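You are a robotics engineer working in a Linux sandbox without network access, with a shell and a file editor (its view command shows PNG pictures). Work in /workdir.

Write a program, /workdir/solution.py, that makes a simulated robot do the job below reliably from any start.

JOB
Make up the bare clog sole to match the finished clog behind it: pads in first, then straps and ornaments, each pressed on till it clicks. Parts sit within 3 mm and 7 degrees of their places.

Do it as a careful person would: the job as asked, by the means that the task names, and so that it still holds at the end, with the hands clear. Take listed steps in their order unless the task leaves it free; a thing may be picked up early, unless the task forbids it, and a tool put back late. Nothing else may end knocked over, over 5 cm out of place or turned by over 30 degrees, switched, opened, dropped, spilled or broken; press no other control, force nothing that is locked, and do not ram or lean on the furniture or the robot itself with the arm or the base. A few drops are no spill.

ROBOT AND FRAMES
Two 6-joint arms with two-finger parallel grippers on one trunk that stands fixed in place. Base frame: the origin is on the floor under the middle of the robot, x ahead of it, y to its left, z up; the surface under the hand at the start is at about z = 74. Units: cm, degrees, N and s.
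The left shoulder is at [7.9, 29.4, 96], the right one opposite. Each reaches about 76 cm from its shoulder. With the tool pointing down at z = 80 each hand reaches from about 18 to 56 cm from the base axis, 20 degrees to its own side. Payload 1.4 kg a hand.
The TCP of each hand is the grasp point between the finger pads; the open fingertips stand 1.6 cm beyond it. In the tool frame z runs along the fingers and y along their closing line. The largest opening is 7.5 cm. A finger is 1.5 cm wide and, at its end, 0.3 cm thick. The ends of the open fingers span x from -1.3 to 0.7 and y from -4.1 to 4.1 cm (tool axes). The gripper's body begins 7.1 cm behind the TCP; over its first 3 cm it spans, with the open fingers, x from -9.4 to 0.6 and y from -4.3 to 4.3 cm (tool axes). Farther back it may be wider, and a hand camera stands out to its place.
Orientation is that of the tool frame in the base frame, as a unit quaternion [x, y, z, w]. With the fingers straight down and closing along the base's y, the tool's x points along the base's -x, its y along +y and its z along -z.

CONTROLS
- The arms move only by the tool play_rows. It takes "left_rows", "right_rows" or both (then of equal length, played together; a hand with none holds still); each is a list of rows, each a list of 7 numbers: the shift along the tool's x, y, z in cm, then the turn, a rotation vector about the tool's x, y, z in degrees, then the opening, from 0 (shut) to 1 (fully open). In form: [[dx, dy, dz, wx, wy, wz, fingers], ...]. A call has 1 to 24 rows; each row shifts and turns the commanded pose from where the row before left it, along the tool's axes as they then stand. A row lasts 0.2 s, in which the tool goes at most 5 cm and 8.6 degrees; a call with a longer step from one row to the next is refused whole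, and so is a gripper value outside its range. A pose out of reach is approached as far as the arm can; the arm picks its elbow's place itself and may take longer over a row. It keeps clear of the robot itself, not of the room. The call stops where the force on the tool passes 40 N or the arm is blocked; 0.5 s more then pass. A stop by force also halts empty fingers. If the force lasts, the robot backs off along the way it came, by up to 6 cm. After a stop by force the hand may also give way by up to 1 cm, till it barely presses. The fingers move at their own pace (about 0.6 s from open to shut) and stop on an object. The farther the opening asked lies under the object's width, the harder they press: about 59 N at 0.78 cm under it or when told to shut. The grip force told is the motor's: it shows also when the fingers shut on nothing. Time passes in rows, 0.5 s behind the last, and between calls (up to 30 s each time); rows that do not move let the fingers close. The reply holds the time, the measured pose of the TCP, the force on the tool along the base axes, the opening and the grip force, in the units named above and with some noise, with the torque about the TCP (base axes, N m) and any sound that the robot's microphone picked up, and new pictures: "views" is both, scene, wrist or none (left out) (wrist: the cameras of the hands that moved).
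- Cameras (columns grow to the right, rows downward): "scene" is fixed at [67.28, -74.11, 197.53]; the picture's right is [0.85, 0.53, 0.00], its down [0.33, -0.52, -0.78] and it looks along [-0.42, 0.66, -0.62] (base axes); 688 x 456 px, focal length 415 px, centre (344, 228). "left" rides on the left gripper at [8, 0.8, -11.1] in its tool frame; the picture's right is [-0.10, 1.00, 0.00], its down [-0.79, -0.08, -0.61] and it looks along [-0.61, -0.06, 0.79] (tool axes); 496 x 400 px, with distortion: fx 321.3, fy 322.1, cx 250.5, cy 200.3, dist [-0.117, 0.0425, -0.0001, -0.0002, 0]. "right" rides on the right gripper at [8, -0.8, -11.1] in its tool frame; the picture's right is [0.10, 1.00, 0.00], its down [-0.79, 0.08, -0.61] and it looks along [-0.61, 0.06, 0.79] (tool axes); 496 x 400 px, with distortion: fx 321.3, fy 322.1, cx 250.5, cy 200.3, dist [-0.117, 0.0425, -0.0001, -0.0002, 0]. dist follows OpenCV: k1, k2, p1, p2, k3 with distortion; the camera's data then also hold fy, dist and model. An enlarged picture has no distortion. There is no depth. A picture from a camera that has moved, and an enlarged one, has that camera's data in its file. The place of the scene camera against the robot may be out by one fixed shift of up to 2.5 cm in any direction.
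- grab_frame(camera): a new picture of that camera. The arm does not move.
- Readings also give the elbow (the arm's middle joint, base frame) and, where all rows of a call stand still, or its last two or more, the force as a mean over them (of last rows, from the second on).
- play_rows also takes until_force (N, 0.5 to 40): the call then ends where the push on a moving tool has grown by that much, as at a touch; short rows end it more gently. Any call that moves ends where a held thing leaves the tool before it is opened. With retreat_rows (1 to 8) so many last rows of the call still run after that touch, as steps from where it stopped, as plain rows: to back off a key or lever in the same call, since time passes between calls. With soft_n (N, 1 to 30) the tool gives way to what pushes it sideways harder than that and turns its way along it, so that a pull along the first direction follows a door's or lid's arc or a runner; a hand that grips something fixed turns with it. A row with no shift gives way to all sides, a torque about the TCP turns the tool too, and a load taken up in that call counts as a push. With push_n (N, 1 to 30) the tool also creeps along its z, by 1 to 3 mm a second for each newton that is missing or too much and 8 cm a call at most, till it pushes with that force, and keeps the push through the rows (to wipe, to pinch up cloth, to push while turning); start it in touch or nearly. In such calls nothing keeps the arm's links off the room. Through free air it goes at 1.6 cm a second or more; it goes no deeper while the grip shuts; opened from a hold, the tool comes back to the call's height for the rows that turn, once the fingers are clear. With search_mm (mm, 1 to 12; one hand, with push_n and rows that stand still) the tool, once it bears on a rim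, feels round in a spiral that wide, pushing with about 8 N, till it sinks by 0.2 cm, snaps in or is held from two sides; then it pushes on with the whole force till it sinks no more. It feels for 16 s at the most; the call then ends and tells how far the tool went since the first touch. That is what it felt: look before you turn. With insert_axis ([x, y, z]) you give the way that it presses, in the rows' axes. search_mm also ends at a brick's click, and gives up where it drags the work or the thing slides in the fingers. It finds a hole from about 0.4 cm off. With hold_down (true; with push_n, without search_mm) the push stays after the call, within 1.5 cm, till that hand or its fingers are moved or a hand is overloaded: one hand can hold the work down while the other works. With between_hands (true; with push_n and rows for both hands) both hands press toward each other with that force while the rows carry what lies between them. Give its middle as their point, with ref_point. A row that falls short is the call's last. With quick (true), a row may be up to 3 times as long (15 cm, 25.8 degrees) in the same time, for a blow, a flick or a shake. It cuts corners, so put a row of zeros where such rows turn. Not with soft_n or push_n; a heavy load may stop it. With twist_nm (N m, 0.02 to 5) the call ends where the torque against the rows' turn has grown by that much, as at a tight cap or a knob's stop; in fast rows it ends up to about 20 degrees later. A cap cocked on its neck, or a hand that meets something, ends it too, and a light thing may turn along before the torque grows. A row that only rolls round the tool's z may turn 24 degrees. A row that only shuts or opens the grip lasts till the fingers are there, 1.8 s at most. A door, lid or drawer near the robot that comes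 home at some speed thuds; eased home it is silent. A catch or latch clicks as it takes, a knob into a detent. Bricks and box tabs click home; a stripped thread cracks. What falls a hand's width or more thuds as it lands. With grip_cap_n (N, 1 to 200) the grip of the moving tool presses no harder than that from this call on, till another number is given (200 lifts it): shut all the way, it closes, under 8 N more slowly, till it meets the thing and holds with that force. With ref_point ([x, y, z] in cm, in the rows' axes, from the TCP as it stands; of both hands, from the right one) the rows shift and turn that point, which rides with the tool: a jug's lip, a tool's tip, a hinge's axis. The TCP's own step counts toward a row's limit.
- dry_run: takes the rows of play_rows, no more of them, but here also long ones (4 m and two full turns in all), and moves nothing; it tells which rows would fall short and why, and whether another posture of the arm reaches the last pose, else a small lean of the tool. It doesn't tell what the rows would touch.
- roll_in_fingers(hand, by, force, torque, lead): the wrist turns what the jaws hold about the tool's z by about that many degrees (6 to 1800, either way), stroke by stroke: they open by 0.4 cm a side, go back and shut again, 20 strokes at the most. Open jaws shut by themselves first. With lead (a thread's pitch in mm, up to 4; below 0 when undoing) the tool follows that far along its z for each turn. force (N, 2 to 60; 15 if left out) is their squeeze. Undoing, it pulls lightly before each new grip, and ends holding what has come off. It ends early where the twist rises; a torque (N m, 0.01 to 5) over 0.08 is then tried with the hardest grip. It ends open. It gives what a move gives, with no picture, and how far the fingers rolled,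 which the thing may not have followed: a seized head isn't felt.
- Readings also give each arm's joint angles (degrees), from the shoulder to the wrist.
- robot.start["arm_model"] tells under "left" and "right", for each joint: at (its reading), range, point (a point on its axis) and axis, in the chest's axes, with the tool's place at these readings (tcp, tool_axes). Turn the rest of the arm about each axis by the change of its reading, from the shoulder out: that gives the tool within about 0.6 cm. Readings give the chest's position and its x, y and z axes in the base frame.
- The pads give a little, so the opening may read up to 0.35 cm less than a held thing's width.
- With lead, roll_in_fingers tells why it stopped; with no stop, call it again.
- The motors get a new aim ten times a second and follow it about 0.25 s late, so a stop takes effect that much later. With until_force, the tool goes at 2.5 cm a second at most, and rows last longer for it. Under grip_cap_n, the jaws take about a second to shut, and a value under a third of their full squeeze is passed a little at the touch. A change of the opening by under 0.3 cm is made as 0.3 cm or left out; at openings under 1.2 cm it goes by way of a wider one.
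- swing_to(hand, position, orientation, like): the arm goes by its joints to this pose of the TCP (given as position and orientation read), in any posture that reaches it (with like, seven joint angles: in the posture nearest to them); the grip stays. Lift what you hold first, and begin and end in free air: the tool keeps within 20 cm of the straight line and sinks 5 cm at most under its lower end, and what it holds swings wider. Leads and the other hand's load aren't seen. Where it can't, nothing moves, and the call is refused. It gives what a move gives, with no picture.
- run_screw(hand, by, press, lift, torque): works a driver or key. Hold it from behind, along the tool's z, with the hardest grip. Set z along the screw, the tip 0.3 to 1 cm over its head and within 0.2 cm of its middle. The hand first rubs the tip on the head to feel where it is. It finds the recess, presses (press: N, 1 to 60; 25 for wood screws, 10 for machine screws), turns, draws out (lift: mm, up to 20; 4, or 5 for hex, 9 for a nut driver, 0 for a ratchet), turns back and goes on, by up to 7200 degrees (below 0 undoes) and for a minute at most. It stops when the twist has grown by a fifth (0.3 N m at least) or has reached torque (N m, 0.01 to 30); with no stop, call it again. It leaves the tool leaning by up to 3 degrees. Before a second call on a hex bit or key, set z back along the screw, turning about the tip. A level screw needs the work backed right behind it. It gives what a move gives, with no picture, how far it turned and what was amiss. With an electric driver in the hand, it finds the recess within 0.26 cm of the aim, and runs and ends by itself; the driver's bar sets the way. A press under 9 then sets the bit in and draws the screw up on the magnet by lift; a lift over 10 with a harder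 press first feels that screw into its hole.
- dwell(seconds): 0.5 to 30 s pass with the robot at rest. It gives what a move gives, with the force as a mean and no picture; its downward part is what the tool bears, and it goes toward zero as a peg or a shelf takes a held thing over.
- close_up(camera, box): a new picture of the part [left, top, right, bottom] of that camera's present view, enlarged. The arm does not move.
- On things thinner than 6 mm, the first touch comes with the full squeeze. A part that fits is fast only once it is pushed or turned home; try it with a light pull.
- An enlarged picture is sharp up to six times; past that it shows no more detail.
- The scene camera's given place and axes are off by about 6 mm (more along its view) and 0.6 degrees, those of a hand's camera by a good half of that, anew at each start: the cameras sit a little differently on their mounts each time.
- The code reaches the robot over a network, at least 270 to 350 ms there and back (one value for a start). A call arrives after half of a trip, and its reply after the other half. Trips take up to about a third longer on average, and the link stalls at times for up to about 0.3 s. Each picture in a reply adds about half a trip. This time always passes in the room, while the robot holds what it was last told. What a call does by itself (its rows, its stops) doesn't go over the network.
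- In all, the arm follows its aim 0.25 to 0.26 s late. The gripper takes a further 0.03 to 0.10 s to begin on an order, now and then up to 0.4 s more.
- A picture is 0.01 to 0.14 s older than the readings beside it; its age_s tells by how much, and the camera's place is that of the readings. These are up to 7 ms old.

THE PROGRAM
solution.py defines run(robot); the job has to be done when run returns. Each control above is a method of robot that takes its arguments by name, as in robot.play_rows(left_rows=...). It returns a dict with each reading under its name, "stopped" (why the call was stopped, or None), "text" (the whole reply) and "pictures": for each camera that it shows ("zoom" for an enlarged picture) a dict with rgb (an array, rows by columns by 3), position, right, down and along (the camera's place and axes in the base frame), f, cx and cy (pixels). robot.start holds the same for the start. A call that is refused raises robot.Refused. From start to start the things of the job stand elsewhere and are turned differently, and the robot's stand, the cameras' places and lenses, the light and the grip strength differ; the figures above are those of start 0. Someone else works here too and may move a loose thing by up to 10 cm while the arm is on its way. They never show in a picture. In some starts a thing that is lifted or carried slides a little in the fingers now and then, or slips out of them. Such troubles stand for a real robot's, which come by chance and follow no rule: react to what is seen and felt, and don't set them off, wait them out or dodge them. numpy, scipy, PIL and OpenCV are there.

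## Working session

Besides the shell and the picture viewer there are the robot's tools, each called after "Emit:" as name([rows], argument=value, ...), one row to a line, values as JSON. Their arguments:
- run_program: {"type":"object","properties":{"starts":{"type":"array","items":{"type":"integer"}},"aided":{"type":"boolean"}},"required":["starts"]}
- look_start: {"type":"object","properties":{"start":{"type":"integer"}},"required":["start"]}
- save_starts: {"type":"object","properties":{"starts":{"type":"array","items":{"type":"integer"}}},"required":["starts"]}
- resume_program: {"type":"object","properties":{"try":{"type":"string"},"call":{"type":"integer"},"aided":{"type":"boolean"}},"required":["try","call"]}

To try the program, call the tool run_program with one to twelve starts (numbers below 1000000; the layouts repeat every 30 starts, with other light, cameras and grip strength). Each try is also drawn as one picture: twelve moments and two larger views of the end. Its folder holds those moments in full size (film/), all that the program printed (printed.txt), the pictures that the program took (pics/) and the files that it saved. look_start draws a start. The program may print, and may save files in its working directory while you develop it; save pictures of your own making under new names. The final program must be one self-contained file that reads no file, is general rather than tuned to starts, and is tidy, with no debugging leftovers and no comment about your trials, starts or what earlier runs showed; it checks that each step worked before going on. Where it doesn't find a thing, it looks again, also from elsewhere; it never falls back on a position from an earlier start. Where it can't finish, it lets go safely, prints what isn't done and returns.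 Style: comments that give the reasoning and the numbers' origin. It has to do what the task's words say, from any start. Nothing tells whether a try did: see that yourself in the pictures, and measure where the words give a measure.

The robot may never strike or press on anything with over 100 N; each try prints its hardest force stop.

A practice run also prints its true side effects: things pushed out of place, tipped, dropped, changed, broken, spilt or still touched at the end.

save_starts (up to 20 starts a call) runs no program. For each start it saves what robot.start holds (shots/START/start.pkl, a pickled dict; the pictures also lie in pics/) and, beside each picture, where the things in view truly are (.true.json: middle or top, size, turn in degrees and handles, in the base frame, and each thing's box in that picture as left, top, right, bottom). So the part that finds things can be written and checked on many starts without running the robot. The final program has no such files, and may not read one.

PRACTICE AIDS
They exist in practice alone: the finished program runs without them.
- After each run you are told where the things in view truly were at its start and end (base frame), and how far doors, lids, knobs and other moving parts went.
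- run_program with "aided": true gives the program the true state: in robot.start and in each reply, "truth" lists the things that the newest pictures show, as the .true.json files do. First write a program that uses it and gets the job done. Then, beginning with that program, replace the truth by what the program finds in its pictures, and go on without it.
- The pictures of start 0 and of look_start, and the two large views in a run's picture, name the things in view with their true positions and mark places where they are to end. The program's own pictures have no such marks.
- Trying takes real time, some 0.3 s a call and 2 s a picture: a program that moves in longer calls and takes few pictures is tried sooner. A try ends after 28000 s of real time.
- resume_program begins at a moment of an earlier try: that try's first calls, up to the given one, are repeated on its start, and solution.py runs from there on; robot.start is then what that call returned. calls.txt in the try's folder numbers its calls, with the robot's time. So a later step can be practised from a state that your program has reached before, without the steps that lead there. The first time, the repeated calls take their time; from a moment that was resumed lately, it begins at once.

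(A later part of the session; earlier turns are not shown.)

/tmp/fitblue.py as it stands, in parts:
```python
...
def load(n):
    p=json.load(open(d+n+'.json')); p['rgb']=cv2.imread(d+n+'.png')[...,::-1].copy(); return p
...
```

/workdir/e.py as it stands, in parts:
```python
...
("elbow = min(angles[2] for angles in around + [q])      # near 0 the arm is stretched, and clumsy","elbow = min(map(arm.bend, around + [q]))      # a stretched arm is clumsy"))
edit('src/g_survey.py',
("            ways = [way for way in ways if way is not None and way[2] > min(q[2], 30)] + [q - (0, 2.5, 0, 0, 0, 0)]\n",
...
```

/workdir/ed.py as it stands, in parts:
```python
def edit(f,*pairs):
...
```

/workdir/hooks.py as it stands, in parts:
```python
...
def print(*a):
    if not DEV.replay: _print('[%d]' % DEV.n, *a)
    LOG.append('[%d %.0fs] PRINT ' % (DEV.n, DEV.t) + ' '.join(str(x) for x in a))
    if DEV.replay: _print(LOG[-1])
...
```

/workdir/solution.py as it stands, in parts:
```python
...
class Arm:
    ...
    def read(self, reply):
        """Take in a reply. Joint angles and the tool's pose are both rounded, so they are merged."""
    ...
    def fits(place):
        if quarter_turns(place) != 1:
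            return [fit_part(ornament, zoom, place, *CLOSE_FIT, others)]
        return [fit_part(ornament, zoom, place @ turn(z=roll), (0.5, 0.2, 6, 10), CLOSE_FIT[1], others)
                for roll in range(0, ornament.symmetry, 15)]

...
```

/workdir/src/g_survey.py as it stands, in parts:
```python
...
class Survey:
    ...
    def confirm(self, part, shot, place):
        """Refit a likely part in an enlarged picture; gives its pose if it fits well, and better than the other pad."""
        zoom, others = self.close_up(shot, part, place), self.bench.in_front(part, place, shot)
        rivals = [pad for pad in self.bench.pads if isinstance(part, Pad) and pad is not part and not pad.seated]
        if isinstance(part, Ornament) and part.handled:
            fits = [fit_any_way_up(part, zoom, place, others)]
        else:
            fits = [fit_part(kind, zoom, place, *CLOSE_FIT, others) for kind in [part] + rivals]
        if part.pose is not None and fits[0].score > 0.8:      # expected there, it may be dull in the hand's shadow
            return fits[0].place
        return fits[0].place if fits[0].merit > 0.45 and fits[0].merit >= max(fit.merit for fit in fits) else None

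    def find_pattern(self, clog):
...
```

```bash
cd /workdir && for k in "pad" "strap" "ornament"; do echo -n "$k steps: "; grep -h "IN .*$k" runs/056_*/log.txt | awk '{print ($6=="True"?"":"F") $NF}' | sort -n | tr '\n' ' '; echo; done; grep -h -E "TEXT" runs/056_*/log.txt | sed -E 's/^\[[^]]*\] +TEXT //' | cut -c1-90 | sort | uniq -c | sort -rn | head; grep -H -E "STRAIN|GONE" runs/056_*/log.txt | cut -c1-100 | head -20; grep -h "calib miss" runs/056_*/log.txt | awk '{print $5}' | tr '\n' ' '; echo; grep -H "PRESS" runs/056_*/log.txt | grep -E "STOPPED" | cut -c1-150; grep -h PATTERN runs/056_*/log.txt | sed -E 's/.*\[\(/(/' | sort | uniq -c
```

```text
pad steps: 5 5 9 9 9 9 9 9 9 9 9 10 10 10 10 10 10 11 11 11 11 12 16 33 
strap steps: 9 9 9 9 10 10 10 10 10 10 10 10 10 11 11 11 11 11 11 11 11 11 11 11 11 12 12 12 12 12 12 12 12 13 13 18 
ornament steps: 5 5 6 6 9 9 9 9 9 9 9 9 10 10 10 10 10 10 11 11 11 11 11 11 11 12 12 12 12 13 13 13 13 18 25 27 
     72 heard: snap
      1 stopped in row 2 (left hand): the force on the tool passed its limit at 40 N (the readings
runs/056_start331/log.txt:[131 235s]    STRAIN 4.8 load 0.5 ADRIFT
0.14 0.12 0.15 0.08 0.07 0.11 0.10 0.15 0.13 0.16 0.20 0.12 
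runs/056_start331/log.txt:[131 235s] PRESS [7, 8, 10, 0] no click STOPPED
     12 ('bra', 'blu', 0.0), ('bra', 'yel', 0.0), ('flo', 'red', -30.0)]
```

```bash
cd /workdir && awk -F'[[ ]' '($2>=62 && $2<=140)' runs/056_start331/log.txt | cut -c1-260 | head -70; python3 - <<'E'
import pickle
R=pickle.load(open('/workdir/runs/056_start331/replies.pkl','rb'))
for n in range(122,134):
    nm,kw,d=R[n]; s='left' if 'left_rows' in kw else 'right'
    print(n,nm,s,d.get(s+'_position'),d.get(s+'_wrist_force'),d.get(s+'_joint angles'),d.get('stopped'))
print(R[131][2]['text'][:600])
E
```

```text
[63 134s]   confirm red strap [49.54 43.72 73.97] lean 1 
[64 134s]   confirm blue strap [37.56 37.83 73.93] lean 1 
[64 134s] MOVE long pad [30.57  3.68] lean 1 left tilt 1 width 4.0 home
[67 141s]   confirm long pad [30.59  3.64 73.94] lean 1 
[70 145s]   confirm long pad [30.5   3.78 74.3 ] lean 1 
[75 152s]   touch_down True load 3.7 
[75 152s]   felt z 74.37 seen 74.31
[83 161s]   settle True steps 8 [ 0.02 -0.09 -0.09  0.01  0.01 -0.14]
[84 163s]   gripped gap 3.89 of 4.00
[87 166s]   held gap 3.89 [ 0.08  0.   -0.04  0.04 -0.26  0.16] score 0.96 
[91 173s]   held gap 3.89 [ 0.05 -0.01 -0.02 -0.01  0.06  0.13] score 0.93 
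[91 173s]   sole [47.25 17.62 77.5 ] 84.8 score 0.99 
[93 177s]   sole [47.21 17.65 77.48] 84.8 score 0.74 
[96 180s]   held gap 3.89 [ 0.09 -0.   -0.02  0.   -0.53  0.06] score 0.70 
[96 180s]   sole [47.21 17.64 77.47] 84.8 score 0.61 
[96 180s]     off [ 0.18  0.03  1.12 -0.17  0.27 -0.08] load -0.1
[97 182s]     off [ 0.2   0.16  0.86  0.21  0.21 -0.07] load 1.2
[98 183s]     off [ 0.16 -0.04  0.75 -0.2   0.28 -0.1 ] load 1.3
[99 184s]     off [ 0.1  -0.1   0.71 -0.34  0.3  -0.16] load 1.0
[100 185s]     off [-0.03 -0.09  0.5  -0.3   0.17 -0.2 ] load 1.8
[103 187s]   held gap 3.89 [ 0.08 -0.   -0.02 -0.17 -0.42  0.26] score 0.85 
[103 187s]   sole [47.19 17.61 77.5 ] 84.8 score 0.66 
[103 187s]     off [-0.03  0.07  0.32 -0.21 -0.11 -0.36] load 1.1
[104 189s]     off [-0.03  0.06  0.25 -0.15 -0.12 -0.36] load 2.5
[104 189s] IN long pad True steps 10
[106 192s]   touch_down True load 3.4 
[106 192s]   let go, load 3.4 gap 3.89
[112 206s]   sole [47.24 17.66 77.42] 84.7 score 1.00 
[115 212s]   sole [47.23 17.58 77.48] 84.6 score 0.98 
[116 212s] MEASURE long pad [ 0.02  0.12  0.35  1.83 -1.13  0.72] score 0.95 n 167 off 0.36
[118 218s]   sole [47.24 17.68 77.45] 84.7 score 0.99 
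[120 222s]   sole [47.22 17.63 77.48] 84.7 score 0.96 
[120 222s] TOUCH left tilt 0 q [ 8.32 48.78 71.97 59.59 90.5   1.25]
[127 230s]   touch_down True load 5.1 
[131 235s]    TEXT stopped in row 2 (left hand): the force on the tool passed its limit at 40 N (the readings are from after the stop); the commanded pose is now the measured one
[131 235s]    STRAIN 4.8 load 0.5 ADRIFT
[131 235s] PRESS [7, 8, 10, 0] no click STOPPED
[135 243s]   sole [47.24 17.63 77.42] 84.8 score 1.00 
[138 250s]   sole [47.21 17.6  77.47] 84.6 score 0.98 
[139 250s] MEASURE long pad [ 0.02  0.17 -0.01  3.16 -0.84 -0.03] score 0.93 n 167 off 0.13
[139 250s] MOVE round pad [37.28  7.31] lean 1 left tilt 1 width 4.2 home
122 play_rows left [47.0, 23.7, 80.11] [0.5, -0.3, 1.4] [8.6, 50.6, 0.0, 73.3, 56.6, 89.9, 1.4] None
123 play_rows left [46.85, 23.71, 79.78] [-3.0, 0.9, 1.0] [8.6, 50.9, 0.0, 73.5, 56.4, 89.9, 1.3] None
124 play_rows left [46.78, 23.73, 79.56] [-2.1, 0.9, 0.3] [8.6, 51.2, 0.0, 73.5, 56.4, 89.9, 1.3] None
125 play_rows left [46.85, 23.69, 79.56] [-0.1, 0.5, 1.3] [8.6, 51.2, 0.0, 73.6, 56.2, 90.0, 1.4] None
126 play_rows left [46.85, 23.71, 79.54] [-2.4, 1.2, 2.0] [8.6, 51.3, 0.0, 73.5, 56.2, 90.0, 1.3] None
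127 play_rows left [46.86, 23.71, 79.54] [1.3, 0.1, 5.1] [8.6, 51.2, 0.0, 73.6, 56.1, 90.0, 1.4] None
128 play_rows left [46.85, 23.75, 79.47] [1.5, 0.9, 6.7] [8.6, 51.3, 0.0, 73.6, 56.1, 90.0, 1.3] None
129 play_rows left [46.84, 23.74, 79.39] [2.4, -0.3, 8.1] [8.6, 51.3, 0.0, 73.8, 55.9, 89.9, 1.4] None
130 play_rows left [46.8, 23.75, 79.33] [1.1, 0.0, 10.1] [8.5, 51.3, 0.0, 73.9, 55.7, 90.0, 1.3] None
131 play_rows left [46.69, 23.85, 79.28] [0.5, 1.0, 0.5] [8.5, 51.5, 0.0, 73.7, 56.2, 90.1, 1.3] stopped in row 2 (left hand): the force on the tool passed its limit at 40 N (the readings are from after the stop); the commanded pose is now the measured one
132 play_rows left [46.7, 23.85, 81.69] [0.0, 1.0, -2.0] [8.5, 49.7, 0.0, 71.3, 60.6, 90.0, 1.3] None
133 play_rows left [46.55, 23.98, 87.39] [2.1, 1.0, -0.6] [8.3, 46.2, 0.0, 64.3, 71.2, 90.1, 1.3] None
time_s: 235.1
left_position: [46.69, 23.85, 79.28]
left_orientation: [0.063, 0.998, 0.002, -0.012]
left_wrist_force: [0.5, 1.0, 0.5]
left_wrist_torque: [-0.02, 0.02, 0.0]
left_grip_width: 0.0
left_finger_force: 0.0
left_joint angles: [8.5, 51.5, 0.0, 73.7, 56.2, 90.1, 1.3]
left_elbow: [28.4, 26.59, 112.41]
right_position: [25.5, -40.79, 97.14]
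right_orientation: [0.007, 1.0, -0.009, -0.011]
right_wrist_force: [0.0, 0.8, 0.3]
right_wrist_torque: [0.0, 0.01, 0.01]
right_grip_width: 7.46
right_finger_force: 0.0
right_joint angles: [-23.5, -1.3, 0.0, 108.1, 74.0, 91.5, -22.7]
right_elbow: [7.31, -
```

```bash
cd /workdir && python3 - <<'E'
from ed import edit
edit('src/g_survey.py',
("""        if part.pose is not None and fits[0].score > 0.8:      # expected there, it may be dull in the hand's shadow
            return fits[0].place
        return fits[0].place if fits[0].merit > 0.45 and fits[0].merit >= max(fit.merit for fit in fits) else None
""","""        best = fits[0].merit > 0.45 and fits[0].merit >= max(fit.merit for fit in fits)
        # Where it is known to lie, its outline is proof enough: the hand's shadow may dull its colour.
        return fits[0].place if best or part.pose is not None and fits[0].score > 0.8 else None
"""))
E
./build.sh; cat src/a_base.py; awk 'length>120' solution.py | wc -l; wc -l solution.py; grep -n -i -E "open\(|pickle|truth|DEV|debug|imwrite|trial|start [0-9]|\brun [0-9]|earlier" solution.py; python3 - <<'E'
import ast, re
s=open('/workdir/solution.py').read(); t=ast.parse(s)
names={n.name for n in ast.walk(t) if isinstance(n,(ast.FunctionDef,ast.ClassDef))}|{n.id for n in ast.walk(t) if isinstance(n,ast.Name) and isinstance(n.ctx,ast.Store)}|{n.attr for n in ast.walk(t) if isinstance(n,ast.Attribute) and isinstance(n.ctx,ast.Store)}
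print('used once:',[n for n in names if len(re.findall(r'\b'+re.escape(n)+r'\b',s))<2])
E
```

```text
"""Make up a clog: two pads, three straps, three ornaments, each pressed home on the bare sole.

The fits have 0.5 mm of play while the arms are off by a centimetre, so nothing is placed by
dead reckoning. Every part and the sole have a small 3-D model that is fitted to the hand camera's
pictures; part and seat are measured in the same picture and the difference is steered to zero.
Units are cm, degrees and newtons. A pose is a 4 x 4 matrix.
"""
import cv2
import numpy as np
from scipy.optimize import least_squares
from scipy.spatial.transform import Rotation


class Setback(Exception):
    """A step didn't work out; the part is looked for afresh and tried again."""


# ----------------------------------------------------------------------------- geometry


def rot(vector):
    """Rotation matrix of a rotation vector in degrees."""
    return cv2.Rodrigues(np.radians(np.asarray(vector, float)))[0]


def rotvec(matrix):
    return Rotation.from_matrix(matrix[:3, :3]).as_rotvec(degrees=True)


def pose(matrix=None, place=(0, 0, 0)):
    out = np.eye(4)
    if matrix is not None:
        out[:3, :3] = matrix[:3, :3]
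    out[:3, 3] = place
    return out


def shift(x=0.0, y=0.0, z=0.0):
    return pose(None, (x, y, z))


def turn(x=0.0, y=0.0, z=0.0):
    return pose(rot((x, y, z)))


def step(six):
    """Pose from a shift and a rotation vector, the order of a row of play_rows."""
    return pose(rot(six[3:]), six[:3])


def unstep(matrix):
    return np.r_[matrix[:3, 3], rotvec(matrix)]


def inv(matrix):
    return pose(matrix[:3, :3].T, -matrix[:3, :3].T @ matrix[:3, 3])


def difference(goal, now):
    """Shift and turn, in the base axes, that take one pose to another."""
    return np.r_[goal[:3, 3] - now[:3, 3], rotvec(goal[:3, :3] @ now[:3, :3].T)]


def apply(matrix, points):
    return np.asarray(points, float) @ matrix[:3, :3].T + matrix[:3, 3]


def unit(vectors):
    return vectors / (np.linalg.norm(vectors, axis=-1, keepdims=True) + 1e-12)


def heading(matrix, axis=0):
    """Direction of one of a pose's axes, seen from above."""
    return np.degrees(np.arctan2(matrix[1, axis], matrix[0, axis]))


def lean(matrix):
    """Angle between a pose's z and the vertical."""
    return np.degrees(np.arccos(np.clip(matrix[2, 2], -1, 1)))


def quarter_turns(matrix):
    """0 for a thing that is upright, 1 on its side, 2 upside down."""
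    return round(lean(matrix) / 90)


def level(matrix):
    """The pose with the axis that is nearest to the vertical made vertical."""
    up = matrix[:3, np.abs(matrix[2, :3]).argmax()]
    return pose(rot(np.degrees(np.cross(up, (0, 0, np.sign(up[2]))))) @ matrix[:3, :3], matrix[:3, 3])


def slid_to_height(place, eye, z):
    """A thing seen from `eye`, moved along the line of sight to a height: the picture can hardly tell the two apart."""
    ray = place[:3, 3] - eye
    return shift(*ray * (z - place[2, 3]) / ray[2]) @ place


def wrap(angle, period=360.0):
    return (angle + period / 2) % period - period / 2


def nearest_rotation(matrix):
    u, _, v = np.linalg.svd(matrix)
    return u @ v


def along_line(points, gap):
    """Points about `gap` apart on a polyline, with its direction at each."""
    points = np.asarray(points, float)
    pieces = np.diff(points, axis=0)
    ends = np.r_[0, np.cumsum(np.linalg.norm(pieces, axis=1))]
    count = max(1, round(ends[-1] / gap))
    at = (np.arange(count) + 0.5) * ends[-1] / count
    i = np.searchsorted(ends, at) - 1
    return points[i] + pieces[i] * ((at - ends[i]) / np.diff(ends)[i])[:, None], unit(pieces[i])


def ellipse(a, b, count=48):
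    angle = np.linspace(0, 2 * np.pi, count, endpoint=False)
    return np.c_[a * np.cos(angle), b * np.sin(angle)]


0
2242 solution.py
1019:        self.play([self.aim] * 5, opening)      # they take 0.6 s, and may start 0.4 s late
used once: ['run']
```

```bash
cd /workdir && rm -rf src_057 && cp -r src src_057 && cat src/*.py | cmp - solution.py && md5sum solution.py
```

```text
2eb44b40d2c1c52be0626935596707b8  solution.py
```

Emit:
run_program(starts=[332,333,334,335,336,337,338,339,340,341,342,343])

```text
start 332: the program ran to its end; ended at 1136 s after 739 calls; force stops 0; side effects: none; picture: runs/057_start332/film.png
truly, at the start (base frame, cm): bare clog sole middle [51.8, 14.2, 75.7], turned -95.0 degrees; round clog pad middle [46.9, -5.7, 74.4], turned -81.0 degrees; long clog pad middle [40.2, -3.3, 74.4], turned 89.0 degrees; yellow clog strap middle [54.7, 33.4, 75.0], turned -125.0 degrees; brass ornament middle [41.0, 15.6, 74.4], turned -118.0 degrees; red clog strap middle [44.4, 43.6, 75.0], turned 112.0 degrees; flower ornament middle [39.2, 5.7, 74.4], turned -68.0 degrees; blue clog strap middle [35.2, 36.0, 77.4], turned -82.0 degrees; brass ornament middle [29.7, -11.1, 74.4], turned -75.0 degrees; finished clog middle [67.8, 15.5, 82.8], turned -90.0 degrees; knob rose middle [44.3, -37.0, 74.4], turned -90.0 degrees
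truly, at the end (base frame, cm): bare clog sole middle [51.9, 14.2, 75.7], turned -94.0 degrees; round clog pad middle [52.5, 22.2, 77.2], turned -94.0 degrees; long clog pad middle [51.6, 8.9, 77.2], turned -93.0 degrees; yellow clog strap middle [51.4, 5.6, 78.6], turned 85.0 degrees; brass ornament middle [51.6, 13.2, 83.1], turned 71.0 degrees; red clog strap middle [51.6, 9.4, 79.2], turned 85.0 degrees; flower ornament middle [51.6, 9.4, 81.9], turned 86.0 degrees; blue clog strap middle [51.6, 13.2, 79.8], turned -95.0 degrees; brass ornament middle [51.4, 5.6, 80.8], turned -64.0 degrees; keyhole shield middle [43.8, -43.0, 74.4], turned -90.0 degrees; latch follower middle [44.3, -49.2, 75.1], turned -90.0 degrees; knob rose middle [44.3, -37.0, 74.4], turned -90.0 degrees; latch bolt middle [50.4, -44.3, 74.9], turned -90.0 degrees; red tape gun middle [45.7, 59.2, 76.9], turned 5.0 degrees; dead bolt middle [56.3, -45.8, 75.2], turned -90.0 degrees; snib slide middle [62.0, -38.7, 75.0], turned -90.0 degrees
truly, parts that move: small brown carton right bottom flap turns from 90 (shut) to 0 (open) degrees: -0 at the start, -0 to -0 on the way, -0 at the end; small brown carton back wall turns from 90 (shut) to 0 (open) degrees: 178 at the start, 178 to 178 on the way, 178 at the end; small brown carton back bottom flap turns from 90 (shut) to 0 (open) degrees: 0 at the start, 0 to 0 on the way, 0 at the end
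The brass ornament: the sole was not where it had been seen.
The clog is made up.

start 333: the program ran to its end; ended at 914 s after 608 calls; force stops 0; side effects: none; picture: runs/057_start333/film.png
truly, at the start (base frame, cm): bare clog sole middle [49.9, 17.8, 75.7], turned -83.0 degrees; round clog pad middle [56.8, -7.8, 74.4], turned -98.0 degrees; long clog pad middle [45.8, 0.1, 74.4], turned -92.0 degrees; yellow clog strap middle [54.4, 34.9, 76.2], turned -85.0 degrees; brass ornament middle [34.3, 9.1, 74.4], turned -104.0 degrees; red clog strap middle [52.9, 44.4, 76.8], turned -85.0 degrees; flower ornament middle [35.0, -0.1, 74.4], turned -67.0 degrees; blue clog strap middle [35.2, 25.7, 77.4], turned -87.0 degrees; brass ornament middle [47.9, -8.9, 74.4], turned -80.0 degrees; latch follower middle [49.3, -49.2, 75.1], turned -90.0 degrees; keyhole shield middle [48.8, -43.0, 74.4], turned -90.0 degrees; knob rose middle [49.3, -37.0, 74.4], turned -90.0 degrees; latch bolt middle [55.4, -44.3, 74.9], turned -90.0 degrees; dead bolt middle [61.3, -45.8, 75.2], turned -90.0 degrees; finished clog middle [72.8, 15.5, 82.8], turned -90.0 degrees
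truly, at the end (base frame, cm): bare clog sole middle [49.9, 17.7, 75.7], turned -83.0 degrees; round clog pad middle [48.7, 25.6, 77.2], turned 97.0 degrees; long clog pad middle [50.8, 12.6, 77.2], turned -83.0 degrees; yellow clog strap middle [51.2, 9.2, 78.6], turned -83.0 degrees; brass ornament middle [49.9, 16.7, 83.1], turned -139.0 degrees; red clog strap middle [50.6, 13.0, 79.2], turned -83.0 degrees; flower ornament middle [50.6, 13.0, 81.9], turned -143.0 degrees; blue clog strap middle [49.9, 16.7, 79.8], turned -83.0 degrees; brass ornament middle [51.2, 9.2, 80.8], turned -85.0 degrees; keyhole shield middle [48.8, -43.0, 74.4], turned -90.0 degrees; latch follower middle [49.3, -49.2, 75.1], turned -90.0 degrees; knob rose middle [49.3, -37.0, 74.4], turned -90.0 degrees; latch bolt middle [55.4, -44.3, 74.9], turned -90.0 degrees; red tape gun middle [50.7, 59.2, 76.9], turned 5.0 degrees; dead bolt middle [61.3, -45.8, 75.2], turned -90.0 degrees
truly, parts that move: small brown carton back wall turns from 90 (shut) to 0 (open) degrees: 178 at the start, 178 to 178 on the way, 178 at the end; small brown carton back top flap turns from 90 (shut) to 0 (open) degrees: 0 at the start, 0 to 0 on the way, 0 at the end; small brown carton back bottom flap turns from 90 (shut) to 0 (open) degrees: 0 at the start, 0 to 0 on the way, 0 at the end
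The clog is made up.

start 334: the program ran to its end; ended at 998 s after 643 calls; force stops 0; side effects: none; picture: runs/057_start334/film.png
truly, at the start (base frame, cm): bare clog sole middle [55.9, 17.5, 75.7], turned -85.0 degrees; round clog pad middle [57.9, -6.0, 74.4], turned -111.0 degrees; long clog pad middle [46.3, -1.5, 74.4], turned -55.0 degrees; yellow clog strap middle [56.1, 36.3, 76.2], turned -72.0 degrees; brass ornament middle [45.2, 9.5, 74.4], turned -122.0 degrees; red clog strap middle [48.4, 44.8, 76.8], turned -84.0 degrees; flower ornament middle [38.9, 3.0, 74.4], turned -125.0 degrees; blue clog strap middle [40.5, 36.7, 75.0], turned -135.0 degrees; brass ornament middle [43.0, -11.4, 74.4], turned -119.0 degrees; finished clog middle [72.8, 15.5, 82.8], turned -90.0 degrees; knob rose middle [49.3, -37.0, 74.4], turned -90.0 degrees
truly, at the end (base frame, cm): bare clog sole middle [55.9, 17.5, 75.7], turned -85.0 degrees; round clog pad middle [55.2, 25.4, 77.2], turned 96.0 degrees; long clog pad middle [56.4, 12.3, 77.2], turned -85.0 degrees; yellow clog strap middle [56.9, 9.0, 78.6], turned -85.0 degrees; brass ornament middle [55.8, 16.5, 83.1], turned -117.0 degrees; red clog strap middle [56.4, 12.7, 79.2], turned -85.0 degrees; flower ornament middle [56.4, 12.7, 81.9], turned -145.0 degrees; blue clog strap middle [55.8, 16.5, 79.8], turned -85.0 degrees; brass ornament middle [56.9, 9.0, 80.8], turned -100.0 degrees; keyhole shield middle [48.8, -43.0, 74.4], turned -90.0 degrees; latch follower middle [49.3, -49.2, 75.1], turned -90.0 degrees; knob rose middle [49.3, -37.0, 74.4], turned -90.0 degrees; latch bolt middle [55.4, -44.3, 74.9], turned -90.0 degrees; red tape gun middle [50.7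, 59.2, 76.9], turned 5.0 degrees; dead bolt middle [61.3, -45.8, 75.2], turned -90.0 degrees
truly, parts that move: small brown carton back wall turns from 90 (shut) to 0 (open) degrees: 178 at the start, 178 to 178 on the way, 178 at the end; small brown carton back bottom flap turns from 90 (shut) to 0 (open) degrees: 0 at the start, 0 to 0 on the way, 0 at the end; small brown carton back top flap turns from 90 (shut) to 0 (open) degrees: 0 at the start, 0 to 0 on the way, 0 at the end
The clog is made up.

start 335: the program ran to its end; ended at 1021 s after 652 calls; force stops 0; side effects: none; picture: runs/057_start335/film.png
truly, at the start (base frame, cm): bare clog sole middle [33.5, 7.1, 75.7], turned -100.0 degrees; round clog pad middle [39.4, -16.9, 74.4], turned -47.0 degrees; long clog pad middle [30.1, -15.8, 74.4], turned -89.0 degrees; yellow clog strap middle [38.6, 27.3, 75.0], turned 106.0 degrees; brass ornament middle [21.3, 4.7, 74.4], turned -118.0 degrees; red clog strap middle [41.5, 33.9, 76.8], turned -86.0 degrees; flower ornament middle [24.3, -16.1, 74.4], turned -87.0 degrees; blue clog strap middle [22.3, 26.5, 77.4], turned -80.0 degrees; brass ornament middle [22.8, -8.2, 74.4], turned 177.0 degrees; finished clog middle [57.8, 5.5, 82.8], turned -90.0 degrees; pattern riser middle [57.8, 5.5, 76.0], turned -90.0 degrees; knob rose middle [34.3, -47.0, 74.4], turned -90.0 degrees
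truly, at the end (base frame, cm): bare clog sole middle [33.4, 7.1, 75.7], turned -100.0 degrees; round clog pad middle [34.8, 15.0, 77.2], turned 80.0 degrees; long clog pad middle [32.7, 1.9, 77.2], turned -101.0 degrees; yellow clog strap middle [32.1, -1.4, 78.6], turned -100.0 degrees; brass ornament middle [33.1, 6.2, 83.1], turned -42.0 degrees; red clog strap middle [32.6, 2.4, 79.2], turned -100.0 degrees; flower ornament middle [32.6, 2.4, 81.9], turned -40.0 degrees; blue clog strap middle [33.1, 6.2, 79.8], turned -100.0 degrees; brass ornament middle [32.1, -1.4, 80.8], turned 173.0 degrees; knob rose middle [34.3, -47.0, 74.4], turned -90.0 degrees; red tape gun middle [35.7, 49.2, 76.9], turned 5.0 degrees; keyhole shield middle [33.8, -53.0, 74.4], turned -90.0 degrees; latch bolt middle [40.4, -54.3, 74.9], turned -90.0 degrees; latch follower middle [34.3, -59.2, 75.1], turned -90.0 degrees; dead bolt middle [46.3, -55.8, 75.2], turned -90.0 degrees; snib slide middle [52.0, -48.7, 75.0], turned -90.0 degrees
truly, parts that move: small brown carton back bottom flap turns from 90 (shut) to 0 (open) degrees: 0 at the start, 0 to 0 on the way, 0 at the end; small brown carton back wall turns from 90 (shut) to 0 (open) degrees: 178 at the start, 178 to 178 on the way, 178 at the end; small brown carton back top flap turns from 90 (shut) to 0 (open) degrees: 0 at the start, 0 to 0 on the way, 0 at the end; small brown carton right bottom flap turns from 90 (shut) to 0 (open) degrees: -0 at the start, -0 to -0 on the way, -0 at the end; small brown carton right wall turns from 90 (shut) to 0 (open) degrees: 2 at the start, 2 to 2 on the way, 2 at the end; small brown carton right top flap turns from 90 (shut) to 0 (open) degrees: -0 at the start, -0 to -0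 on the way, -0 at the end
The flower ornament: it was not where it had been seen.
The clog is made up.

start 336: the program ran to its end; ended at 1160 s after 713 calls; force stops 0; side effects: none; picture: runs/057_start336/film.png
truly, at the start (base frame, cm): bare clog sole middle [49.4, 8.7, 75.7], turned -104.0 degrees; round clog pad middle [55.0, -9.9, 74.4], turned -94.0 degrees; long clog pad middle [41.4, -9.7, 74.4], turned -78.0 degrees; yellow clog strap middle [40.3, 28.9, 76.2], turned -99.0 degrees; brass ornament middle [31.9, 2.2, 74.4], turned 171.0 degrees; red clog strap middle [39.5, 37.3, 75.0], turned 43.0 degrees; flower ornament middle [37.8, 1.3, 74.4], turned 82.0 degrees; blue clog strap middle [31.3, 23.8, 77.4], turned -103.0 degrees; brass ornament middle [41.2, -16.0, 74.4], turned -71.0 degrees; knob rose middle [44.3, -42.0, 74.4], turned -90.0 degrees; finished clog middle [67.8, 10.5, 82.8], turned -90.0 degrees; pattern riser middle [67.8, 10.5, 76.0], turned -90.0 degrees
truly, at the end (base frame, cm): bare clog sole middle [49.4, 8.6, 75.7], turned -104.0 degrees; round clog pad middle [51.2, 16.3, 77.2], turned -104.0 degrees; long clog pad middle [48.4, 3.5, 77.2], turned -104.0 degrees; yellow clog strap middle [47.6, 0.2, 78.6], turned -103.0 degrees; brass ornament middle [49.0, 7.6, 83.1], turned 110.0 degrees; red clog strap middle [48.3, 3.9, 79.2], turned 76.0 degrees; flower ornament middle [48.3, 3.9, 81.9], turned -104.0 degrees; blue clog strap middle [49.0, 7.6, 79.8], turned -104.0 degrees; brass ornament middle [47.6, 0.2, 80.8], turned -172.0 degrees; knob rose middle [44.3, -42.0, 74.4], turned -90.0 degrees; keyhole shield middle [43.8, -48.0, 74.4], turned -90.0 degrees; latch follower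 middle [44.3, -54.2, 75.1], turned -90.0 degrees; red tape gun middle [45.7, 54.2, 76.9], turned 5.0 degrees; latch bolt middle [50.4, -49.3, 74.9], turned -90.0 degrees; dead bolt middle [56.3, -50.8, 75.2], turned -90.0 degrees; small brown carton back bottom flap middle [33.7, 78.0, 75.1], turned to 0.0 degrees (shut 90.0, open 0.0)
truly, parts that move: small brown carton back bottom flap turns from 90 (shut) to 0 (open) degrees: 0 at the start, 0 to 0 on the way, 0 at the end; small brown carton right bottom flap turns from 90 (shut) to 0 (open) degrees: -0 at the start, -0 to -0 on the way, -0 at the end; small brown carton right wall turns from 90 (shut) to 0 (open) degrees: 2 at the start, 2 to 2 on the way, 2 at the end; small brown carton right top flap turns from 90 (shut) to 0 (open) degrees: -0 at the start, -0 to -0 on the way, -0 at the end
The red strap: it was not where it had been seen.
The clog is made up.

start 337: the program ran to its end; ended at 1169 s after 736 calls; force stops 0; side effects: none; picture: runs/057_start337/film.png
truly, at the start (base frame, cm): bare clog sole middle [57.9, 6.9, 75.7], turned -112.0 degrees; round clog pad middle [59.1, -18.4, 74.4], turned -152.0 degrees; long clog pad middle [41.0, -4.9, 74.4], turned -115.0 degrees; yellow clog strap middle [58.4, 24.7, 76.2], turned -91.0 degrees; brass ornament middle [45.5, 2.4, 74.4], turned -55.0 degrees; red clog strap middle [60.1, 35.1, 76.8], turned -63.0 degrees; flower ornament middle [40.2, -11.9, 74.4], turned 3.0 degrees; blue clog strap middle [47.1, 27.1, 75.0], turned 105.0 degrees; brass ornament middle [38.9, -16.8, 74.4], turned -71.0 degrees; knob rose middle [54.3, -47.0, 74.4], turned -90.0 degrees
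truly, at the end (base frame, cm): bare clog sole middle [57.9, 6.9, 75.7], turned -112.0 degrees; round clog pad middle [60.6, 14.4, 77.2], turned -112.0 degrees; long clog pad middle [55.9, 2.1, 77.2], turned -113.0 degrees; yellow clog strap middle [54.8, -1.2, 78.6], turned -112.0 degrees; brass ornament middle [57.3, 6.0, 83.1], turned -20.0 degrees; red clog strap middle [56.1, 2.4, 79.2], turned -112.0 degrees; flower ornament middle [56.1, 2.4, 81.9], turned -52.0 degrees; blue clog strap middle [57.3, 6.0, 79.8], turned -113.0 degrees; brass ornament middle [54.8, -1.2, 80.8], turned -50.0 degrees; knob rose middle [54.3, -47.0, 74.4], turned -90.0 degrees; keyhole shield middle [53.8, -53.0, 74.4], turned -90.0 degrees; red tape gun middle [55.7, 49.2, 76.9], turned 5.0 degrees; latch follower middle [54.3, -59.2, 75.1], turned -90.0 degrees; small brown carton back bottom flap middle [43.7, 73.0, 75.1], turned to 0.0 degrees (shut 90.0, open 0.0); latch bolt middle [60.4, -54.3, 74.9], turned -90.0 degrees
truly, parts that move: small brown carton back bottom flap turns from 90 (shut) to 0 (open) degrees: 0 at the start, 0 to 0 on the way, 0 at the end; small brown carton right bottom flap turns from 90 (shut) to 0 (open) degrees: -0 at the start, -0 to -0 on the way, -0 at the end; small brown carton right wall turns from 90 (shut) to 0 (open) degrees: 2 at the start, 2 to 2 on the way, 2 at the end; small brown carton back wall turns from 90 (shut) to 0 (open) degrees: 178 at the start, 178 to 178 on the way, 178 at the end; small brown carton back top flap turns from 90 (shut) to 0 (open) degrees: 0 at the start, 0 to 0 on the way, 0 at the end; small brown carton right top flap turns from 90 (shut) to 0 (open) degrees: -0 at the start, -0 to -0 on the way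, -0 at the end
The round pad: it was not where it had been seen.
The clog is made up.

start 338: the program ran to its end; ended at 1146 s after 734 calls; force stops 0; side effects: none; picture: runs/057_start338/film.png
truly, at the start (base frame, cm): bare clog sole middle [46.9, 16.5, 75.7], turned -90.0 degrees; round clog pad middle [61.2, 0.3, 74.4], turned -111.0 degrees; long clog pad middle [47.0, -8.4, 74.4], turned -72.0 degrees; yellow clog strap middle [58.8, 27.0, 76.2], turned -89.0 degrees; brass ornament middle [34.8, 12.0, 74.4], turned -82.0 degrees; red clog strap middle [56.5, 45.0, 75.0], turned 169.0 degrees; flower ornament middle [35.9, -0.2, 74.4], turned 18.0 degrees; blue clog strap middle [42.4, 39.8, 75.0], turned 71.0 degrees; brass ornament middle [40.4, -7.1, 74.4], turned -66.0 degrees; red tape gun middle [50.7, 59.2, 76.9], turned 5.0 degrees; knob rose middle [49.3, -37.0, 74.4], turned -90.0 degrees; small brown carton right bottom flap middle [39.1, 79.5, 74.4], turned to -0.0 degrees (shut 90.0, open 0.0); small brown carton back bottom flap middle [38.7, 83.0, 75.1], turned to 0.0 degrees (shut 90.0, open 0.0)
truly, at the end (base frame, cm): bare clog sole middle [46.8, 16.5, 75.7], turned -90.0 degrees; round clog pad middle [46.7, 24.5, 77.2], turned -90.0 degrees; long clog pad middle [47.1, 11.3, 77.3], turned -90.0 degrees; yellow clog strap middle [47.1, 7.9, 78.6], turned -90.0 degrees; brass ornament middle [46.7, 15.5, 83.1], turned -66.0 degrees; red clog strap middle [46.9, 11.7, 79.2], turned 90.0 degrees; flower ornament middle [46.9, 11.7, 81.9], turned -30.0 degrees; blue clog strap middle [46.7, 15.5, 79.8], turned -90.0 degrees; brass ornament middle [47.1, 7.9, 80.8], turned -61.0 degrees; keyhole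 shield middle [48.8, -43.0, 74.4], turned -90.0 degrees; latch follower middle [49.3, -49.2, 75.1], turned -90.0 degrees; knob rose middle [49.3, -37.0, 74.4], turned -90.0 degrees; latch bolt middle [55.4, -44.3, 74.9], turned -90.0 degrees; red tape gun middle [50.7, 59.2, 76.9], turned 5.0 degrees; dead bolt middle [61.3, -45.8, 75.2], turned -90.0 degrees
truly, parts that move: small brown carton right bottom flap turns from 90 (shut) to 0 (open) degrees: -0 at the start, -0 to -0 on the way, -0 at the end; small brown carton back bottom flap turns from 90 (shut) to 0 (open) degrees: 0 at the start, 0 to 0 on the way, 0 at the end; small brown carton back top flap turns from 90 (shut) to 0 (open) degrees: 0 at the start, 0 to 0 on the way, 0 at the end; small brown carton back wall turns from 90 (shut) to 0 (open) degrees: 178 at the start, 178 to 178 on the way, 178 at the end; small brown carton right top flap turns from 90 (shut) to 0 (open) degrees: -0 at the start, -0 to -0 on the way, -0 at the end; small brown carton right wall turns from 90 (shut) to 0 (open) degrees: 2 at the start, 2 to 2 on the way, 2 at the end
The red strap: the fingers didn't come to rest beside it.
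The clog is made up.

start 339: the program ran to its end; ended at 985 s after 619 calls; force stops 0; side effects: none; picture: runs/057_start339/film.png
truly, at the start (base frame, cm): bare clog sole middle [40.1, 7.0, 75.7], turned 11.0 degrees; round clog pad middle [56.2, -15.2, 74.4], turned -66.0 degrees; long clog pad middle [37.6, -5.4, 74.4], turned -59.0 degrees; yellow clog strap middle [40.7, 19.9, 76.2], turned -100.0 degrees; brass ornament middle [43.6, -4.1, 74.4], turned -92.0 degrees; red clog strap middle [58.5, 32.4, 76.8], turned -59.0 degrees; flower ornament middle [47.4, -19.5, 74.4], turned -103.0 degrees; blue clog strap middle [40.3, 26.3, 77.4], turned -81.0 degrees; brass ornament middle [36.1, -17.6, 74.4], turned -110.0 degrees; knob rose middle [44.3, -47.0, 74.4], turned -90.0 degrees; finished clog middle [67.8, 5.5, 82.8], turned -90.0 degrees; pattern riser middle [67.8, 5.5, 76.0], turned -90.0 degrees; latch bolt middle [50.4, -54.3, 74.9], turned -90.0 degrees
truly, at the end (base frame, cm): bare clog sole middle [40.1, 7.0, 75.7], turned 11.0 degrees; round clog pad middle [32.2, 5.4, 77.2], turned 9.0 degrees; long clog pad middle [45.2, 8.3, 77.2], turned 11.0 degrees; yellow clog strap middle [48.5, 8.9, 78.6], turned -170.0 degrees; brass ornament middle [41.1, 7.1, 83.1], turned 38.0 degrees; red clog strap middle [44.8, 8.0, 79.2], turned -169.0 degrees; flower ornament middle [44.8, 8.0, 81.9], turned -49.0 degrees; blue clog strap middle [41.1, 7.1, 79.8], turned -169.0 degrees; brass ornament middle [48.5, 8.9, 80.8], turned -34.0 degrees; red tape gun middle [45.7, 49.2, 76.9], turned 5.0 degrees; keyhole shield middle [43.8, -53.0, 74.4], turned -90.0 degrees; latch follower middle [44.3, -59.2, 75.1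], turned -90.0 degrees; latch bolt middle [50.4, -54.3, 74.9], turned -90.0 degrees; small brown carton back bottom flap middle [33.7, 73.0, 75.1], turned to 0.0 degrees (shut 90.0, open 0.0); dead bolt middle [56.3, -55.8, 75.2], turned -90.0 degrees; small brown carton back wall middle [42.3, 73.0, 75.1], turned to 178.0 degrees (shut 90.0, open 0.0)
truly, parts that move: small brown carton back bottom flap turns from 90 (shut) to 0 (open) degrees: 0 at the start, 0 to 0 on the way, 0 at the end; small brown carton back wall turns from 90 (shut) to 0 (open) degrees: 178 at the start, 178 to 178 on the way, 178 at the end; small brown carton right bottom flap turns from 90 (shut) to 0 (open) degrees: -0 at the start, -0 to -0 on the way, -0 at the end; small brown carton right wall turns from 90 (shut) to 0 (open) degrees: 2 at the start, 2 to 2 on the way, 2 at the end; small brown carton right top flap turns from 90 (shut) to 0 (open) degrees: -0 at the start, -0 to -0 on the way, -0 at the end; small brown carton back top flap turns from 90 (shut) to 0 (open) degrees: 0 at the start, 0 to 0 on the way, 0 at the end
The long pad: it was not where it had been seen.
The clog is made up.

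start 340: the program ran to its end; ended at 1021 s after 657 calls; force stops 0; side effects: none; picture: runs/057_start340/film.png
truly, at the start (base frame, cm): bare clog sole middle [47.7, 11.9, 75.7], turned -81.0 degrees; round clog pad middle [46.1, -5.9, 74.4], turned -73.0 degrees; long clog pad middle [31.8, 1.3, 74.4], turned -90.0 degrees; yellow clog strap middle [49.0, 33.8, 76.2], turned -91.0 degrees; brass ornament middle [31.1, 7.7, 74.4], turned -55.0 degrees; red clog strap middle [59.5, 37.7, 75.0], turned -134.0 degrees; flower ornament middle [30.9, -10.0, 74.4], turned -161.0 degrees; blue clog strap middle [33.7, 26.8, 75.0], turned -178.0 degrees; brass ornament middle [33.5, -15.4, 74.4], turned -99.0 degrees; knob rose middle [44.3, -42.0, 74.4], turned -90.0 degrees; keyhole shield middle [43.8, -48.0, 74.4], turned -90.0 degrees
truly, at the end (base frame, cm): bare clog sole middle [47.7, 11.9, 75.7], turned -81.0 degrees; round clog pad middle [46.3, 19.9, 77.2], turned -81.0 degrees; long clog pad middle [48.8, 6.8, 77.2], turned -81.0 degrees; yellow clog strap middle [49.3, 3.5, 78.6], turned -81.0 degrees; brass ornament middle [47.7, 10.9, 83.1], turned -81.0 degrees; red clog strap middle [48.5, 7.2, 79.2], turned 99.0 degrees; flower ornament middle [48.5, 7.2, 81.9], turned 159.0 degrees; blue clog strap middle [47.7, 10.9, 79.8], turned 99.0 degrees; brass ornament middle [49.3, 3.5, 80.8], turned -97.0 degrees; knob rose middle [44.3, -42.0, 74.4], turned -90.0 degrees; keyhole shield middle [43.8, -48.0, 74.4], turned -90.0 degrees; latch follower middle [44.3, -54.2, 75.1], turned -90.0 degrees; red tape gun middle [45.7, 54.2, 76.9], turned 5.0 degrees; latch bolt middle [50.4, -49.3, 74.9], turned -90.0 degrees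; dead bolt middle [56.3, -50.8, 75.2], turned -90.0 degrees; snib slide middle [62.0, -43.7, 75.0], turned -90.0 degrees
truly, parts that move: small brown carton back bottom flap turns from 90 (shut) to 0 (open) degrees: 0 at the start, 0 to 0 on the way, 0 at the end; small brown carton right bottom flap turns from 90 (shut) to 0 (open) degrees: -0 at the start, -0 to -0 on the way, -0 at the end; small brown carton right wall turns from 90 (shut) to 0 (open) degrees: 2 at the start, 2 to 2 on the way, 2 at the end; small brown carton right top flap turns from 90 (shut) to 0 (open) degrees: -0 at the start, -0 to -0 on the way, -0 at the end; small brown carton back top flap turns from 90 (shut) to 0 (open) degrees: 0 at the start, 0 to 0 on the way, 0 at the end; small brown carton back wall turns from 90 (shut) to 0 (open) degrees: 178 at the start, 178 to 178 on the way, 178 at the end
The long pad: it was not where it had been seen.
The clog is made up.

start 341: the program ran to its end; ended at 952 s after 650 calls; force stops 0; side effects: none; picture: runs/057_start341/film.png
truly, at the start (base frame, cm): bare clog sole middle [42.7, 10.8, 75.7], turned -85.0 degrees; round clog pad middle [55.2, 2.6, 74.4], turned -104.0 degrees; long clog pad middle [42.4, -8.5, 74.4], turned -100.0 degrees; yellow clog strap middle [56.5, 22.7, 75.0], turned 85.0 degrees; brass ornament middle [27.8, 12.0, 74.4], turned -83.0 degrees; red clog strap middle [62.3, 35.1, 76.8], turned -60.0 degrees; flower ornament middle [31.5, -12.9, 74.4], turned 58.0 degrees; blue clog strap middle [40.4, 26.5, 77.4], turned -91.0 degrees; brass ornament middle [42.5, -16.9, 74.4], turned -87.0 degrees; red tape gun middle [45.7, 54.2, 76.9], turned 5.0 degrees; small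 brown carton right bottom flap middle [34.1, 74.5, 74.4], turned to -0.0 degrees (shut 90.0, open 0.0); knob rose middle [44.3, -42.0, 74.4], turned -90.0 degrees; small brown carton back bottom flap middle [33.7, 78.0, 75.1], turned to 0.0 degrees (shut 90.0, open 0.0); small brown carton right wall middle [42.3, 74.5, 74.4], turned to 2.0 degrees (shut 90.0, open 0.0); small brown carton back wall middle [42.3, 78.0, 75.1], turned to 178.0 degrees (shut 90.0, open 0.0); keyhole shield middle [43.8, -48.0, 74.4], turned -90.0 degrees
truly, at the end (base frame, cm): bare clog sole middle [42.7, 10.8, 75.7], turned -85.0 degrees; round clog pad middle [41.6, 18.8, 77.2], turned -85.0 degrees; long clog pad middle [43.4, 5.7, 77.2], turned -84.0 degrees; yellow clog strap middle [43.7, 2.3, 78.6], turned -84.0 degrees; brass ornament middle [43.7, 2.3, 80.8], turned -122.0 degrees; red clog strap middle [43.2, 6.1, 79.2], turned -85.0 degrees; flower ornament middle [43.2, 6.1, 81.9], turned -24.0 degrees; blue clog strap middle [42.6, 9.8, 79.8], turned -84.0 degrees; brass ornament middle [42.6, 9.8, 83.1], turned -51.0 degrees; knob rose middle [44.3, -42.0, 74.4], turned -90.0 degrees; keyhole shield middle [43.8, -48.0, 74.4], turned -90.0 degrees; latch follower middle [44.3, -54.2, 75.1], turned -90.0 degrees; red tape gun middle [45.7, 54.2, 76.9], turned 5.0 degrees; latch bolt middle [50.4, -49.3, 74.9], turned -90.0 degrees; dead bolt middle [56.3, -50.8, 75.2], turned -90.0 degrees; snib slide middle [62.0, -43.7, 75.0], turned -90.0 degrees
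truly, parts that move: small brown carton right bottom flap turns from 90 (shut) to 0 (open) degrees: -0 at the start, -0 to -0 on the way, -0 at the end; small brown carton back bottom flap turns from 90 (shut) to 0 (open) degrees: 0 at the start, 0 to 0 on the way, 0 at the end; small brown carton right wall turns from 90 (shut) to 0 (open) degrees: 2 at the start, 2 to 2 on the way, 2 at the end; small brown carton back wall turns from 90 (shut) to 0 (open) degrees: 178 at the start, 178 to 178 on the way, 178 at the end; small brown carton back top flap turns from 90 (shut) to 0 (open) degrees: 0 at the start, 0 to 0 on the way, 0 at the end
The clog is made up.

start 342: the program ran to its end; ended at 900 s after 594 calls; force stops 0; side effects: none; picture: runs/057_start342/film.png
truly, at the start (base frame, cm): bare clog sole middle [49.5, 16.1, 75.7], turned -72.0 degrees; round clog pad middle [52.9, -2.8, 74.4], turned -65.0 degrees; long clog pad middle [43.3, -3.9, 74.4], turned -84.0 degrees; yellow clog strap middle [43.4, 33.1, 76.2], turned -95.0 degrees; brass ornament middle [28.0, 13.0, 74.4], turned -90.0 degrees; red clog strap middle [52.0, 38.3, 76.8], turned -82.0 degrees; flower ornament middle [33.6, 7.7, 74.4], turned 131.0 degrees; blue clog strap middle [35.0, 32.2, 77.4], turned -117.0 degrees; brass ornament middle [38.3, -9.2, 74.4], turned 126.0 degrees; knob rose middle [44.3, -37.0, 74.4], turned -90.0 degrees; finished clog middle [67.8, 15.5, 82.8], turned -90.0 degrees; pattern riser middle [67.8, 15.5, 76.0], turned -90.0 degrees
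truly, at the end (base frame, cm): bare clog sole middle [49.5, 16.1, 75.7], turned -72.0 degrees; round clog pad middle [46.8, 23.7, 77.2], turned 108.0 degrees; long clog pad middle [51.2, 11.3, 77.2], turned -73.0 degrees; yellow clog strap middle [52.4, 8.0, 78.6], turned -72.0 degrees; brass ornament middle [52.4, 8.0, 80.8], turned -88.0 degrees; red clog strap middle [51.1, 11.6, 79.2], turned -72.0 degrees; flower ornament middle [51.1, 11.6, 81.9], turned 108.0 degrees; blue clog strap middle [49.7, 15.1, 79.8], turned -72.0 degrees; brass ornament middle [49.7, 15.1, 83.1], turned 136.0 degrees; keyhole shield middle [43.8, -43.0, 74.4], turned -90.0 degrees; latch follower middle [44.3, -49.2, 75.1], turned -90.0 degrees; knob rose middle [44.3, -37.0, 74.4], turned -90.0 degrees; latch bolt middle [50.4, -44.2, 74.9], turned -90.0 degrees; red tape gun middle [45.7, 59.2, 76.9], turned 5.0 degrees; dead bolt middle [56.3, -45.7, 75.2], turned -90.0 degrees; snib slide middle [62.0, -38.7, 75.0], turned -90.0 degrees
truly, parts that move: small brown carton right bottom flap turns from 90 (shut) to 0 (open) degrees: -0 at the start, -0 to -0 on the way, -0 at the end; small brown carton back top flap turns from 90 (shut) to 0 (open) degrees: 0 at the start, 0 to 0 on the way, 0 at the end
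The round pad: it was not where it had been seen.
The clog is made up.

start 343: the program ran to its end; ended at 1092 s after 705 calls; force stops 0; side effects: none; picture: runs/057_start343/film.png
truly, at the start (base frame, cm): bare clog sole middle [59.3, 7.9, 75.7], turned -94.0 degrees; round clog pad middle [65.2, -9.7, 74.4], turned -74.0 degrees; long clog pad middle [50.9, -17.4, 74.4], turned -85.0 degrees; yellow clog strap middle [57.4, 27.1, 76.2], turned -114.0 degrees; brass ornament middle [45.6, -3.2, 74.4], turned 110.0 degrees; red clog strap middle [72.0, 26.2, 76.8], turned -79.0 degrees; flower ornament middle [42.6, -13.5, 74.4], turned -58.0 degrees; blue clog strap middle [47.3, 31.8, 77.4], turned -105.0 degrees; brass ornament middle [43.6, -8.6, 74.4], turned -120.0 degrees; red tape gun middle [55.7, 49.2, 76.9], turned 5.0 degrees; small brown carton right bottom flap middle [44.1, 69.5, 74.4], turned to -0.0 degrees (shut 90.0, open 0.0); small brown carton back bottom flap middle [43.7, 73.0, 75.1], turned to 0.0 degrees (shut 90.0, open 0.0); knob rose middle [54.3, -47.0, 74.4], turned -90.0 degrees; small brown carton back wall middle [52.3, 73.0, 75.1], turned to 178.0 degrees (shut 90.0, open 0.0); keyhole shield middle [53.8, -53.0, 74.4], turned -90.0 degrees
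truly, at the end (base frame, cm): bare clog sole middle [59.3, 7.9, 75.7], turned -94.0 degrees; round clog pad middle [59.8, 15.9, 77.2], turned -94.0 degrees; long clog pad middle [59.0, 2.8, 77.2], turned -94.0 degrees; yellow clog strap middle [59.0, -0.7, 78.6], turned -94.0 degrees; brass ornament middle [59.0, -0.7, 80.8], turned 92.0 degrees; red clog strap middle [59.1, 3.1, 79.2], turned -94.0 degrees; flower ornament middle [59.1, 3.1, 81.9], turned -34.0 degrees; blue clog strap middle [59.1, 6.9, 79.8], turned -94.0 degrees; brass ornament middle [59.1, 6.9, 83.1], turned -77.0 degrees; keyhole shield middle [53.8, -53.0, 74.4], turned -90.0 degrees; red tape gun middle [55.7, 49.2, 76.9], turned 5.0 degrees; latch follower middle [54.3, -59.2, 75.1], turned -90.0 degrees; small brown carton back bottom flap middle [43.7, 73.0, 75.1], turned to 0.0 degrees (shut 90.0, open 0.0); latch bolt middle [60.4, -54.3, 74.9], turned -90.0 degrees
truly, parts that move: small brown carton right bottom flap turns from 90 (shut) to 0 (open) degrees: -0 at the start, -0 to -0 on the way, -0 at the end; small brown carton back bottom flap turns from 90 (shut) to 0 (open) degrees: 0 at the start, 0 to 0 on the way, 0 at the end; small brown carton back wall turns from 90 (shut) to 0 (open) degrees: 178 at the start, 178 to 178 on the way, 178 at the end; small brown carton right wall turns from 90 (shut) to 0 (open) degrees: 2 at the start, 2 to 2 on the way, 2 at the end; small brown carton back top flap turns from 90 (shut) to 0 (open) degrees: 0 at the start, 0 to 0 on the way, 0 at the end; small brown carton right top flap turns from 90 (shut) to 0 (open) degrees: -0 at the start, -0 to -0 on the way, -0 at the end
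The round pad: it was not where it had been seen.
The clog is made up.
```

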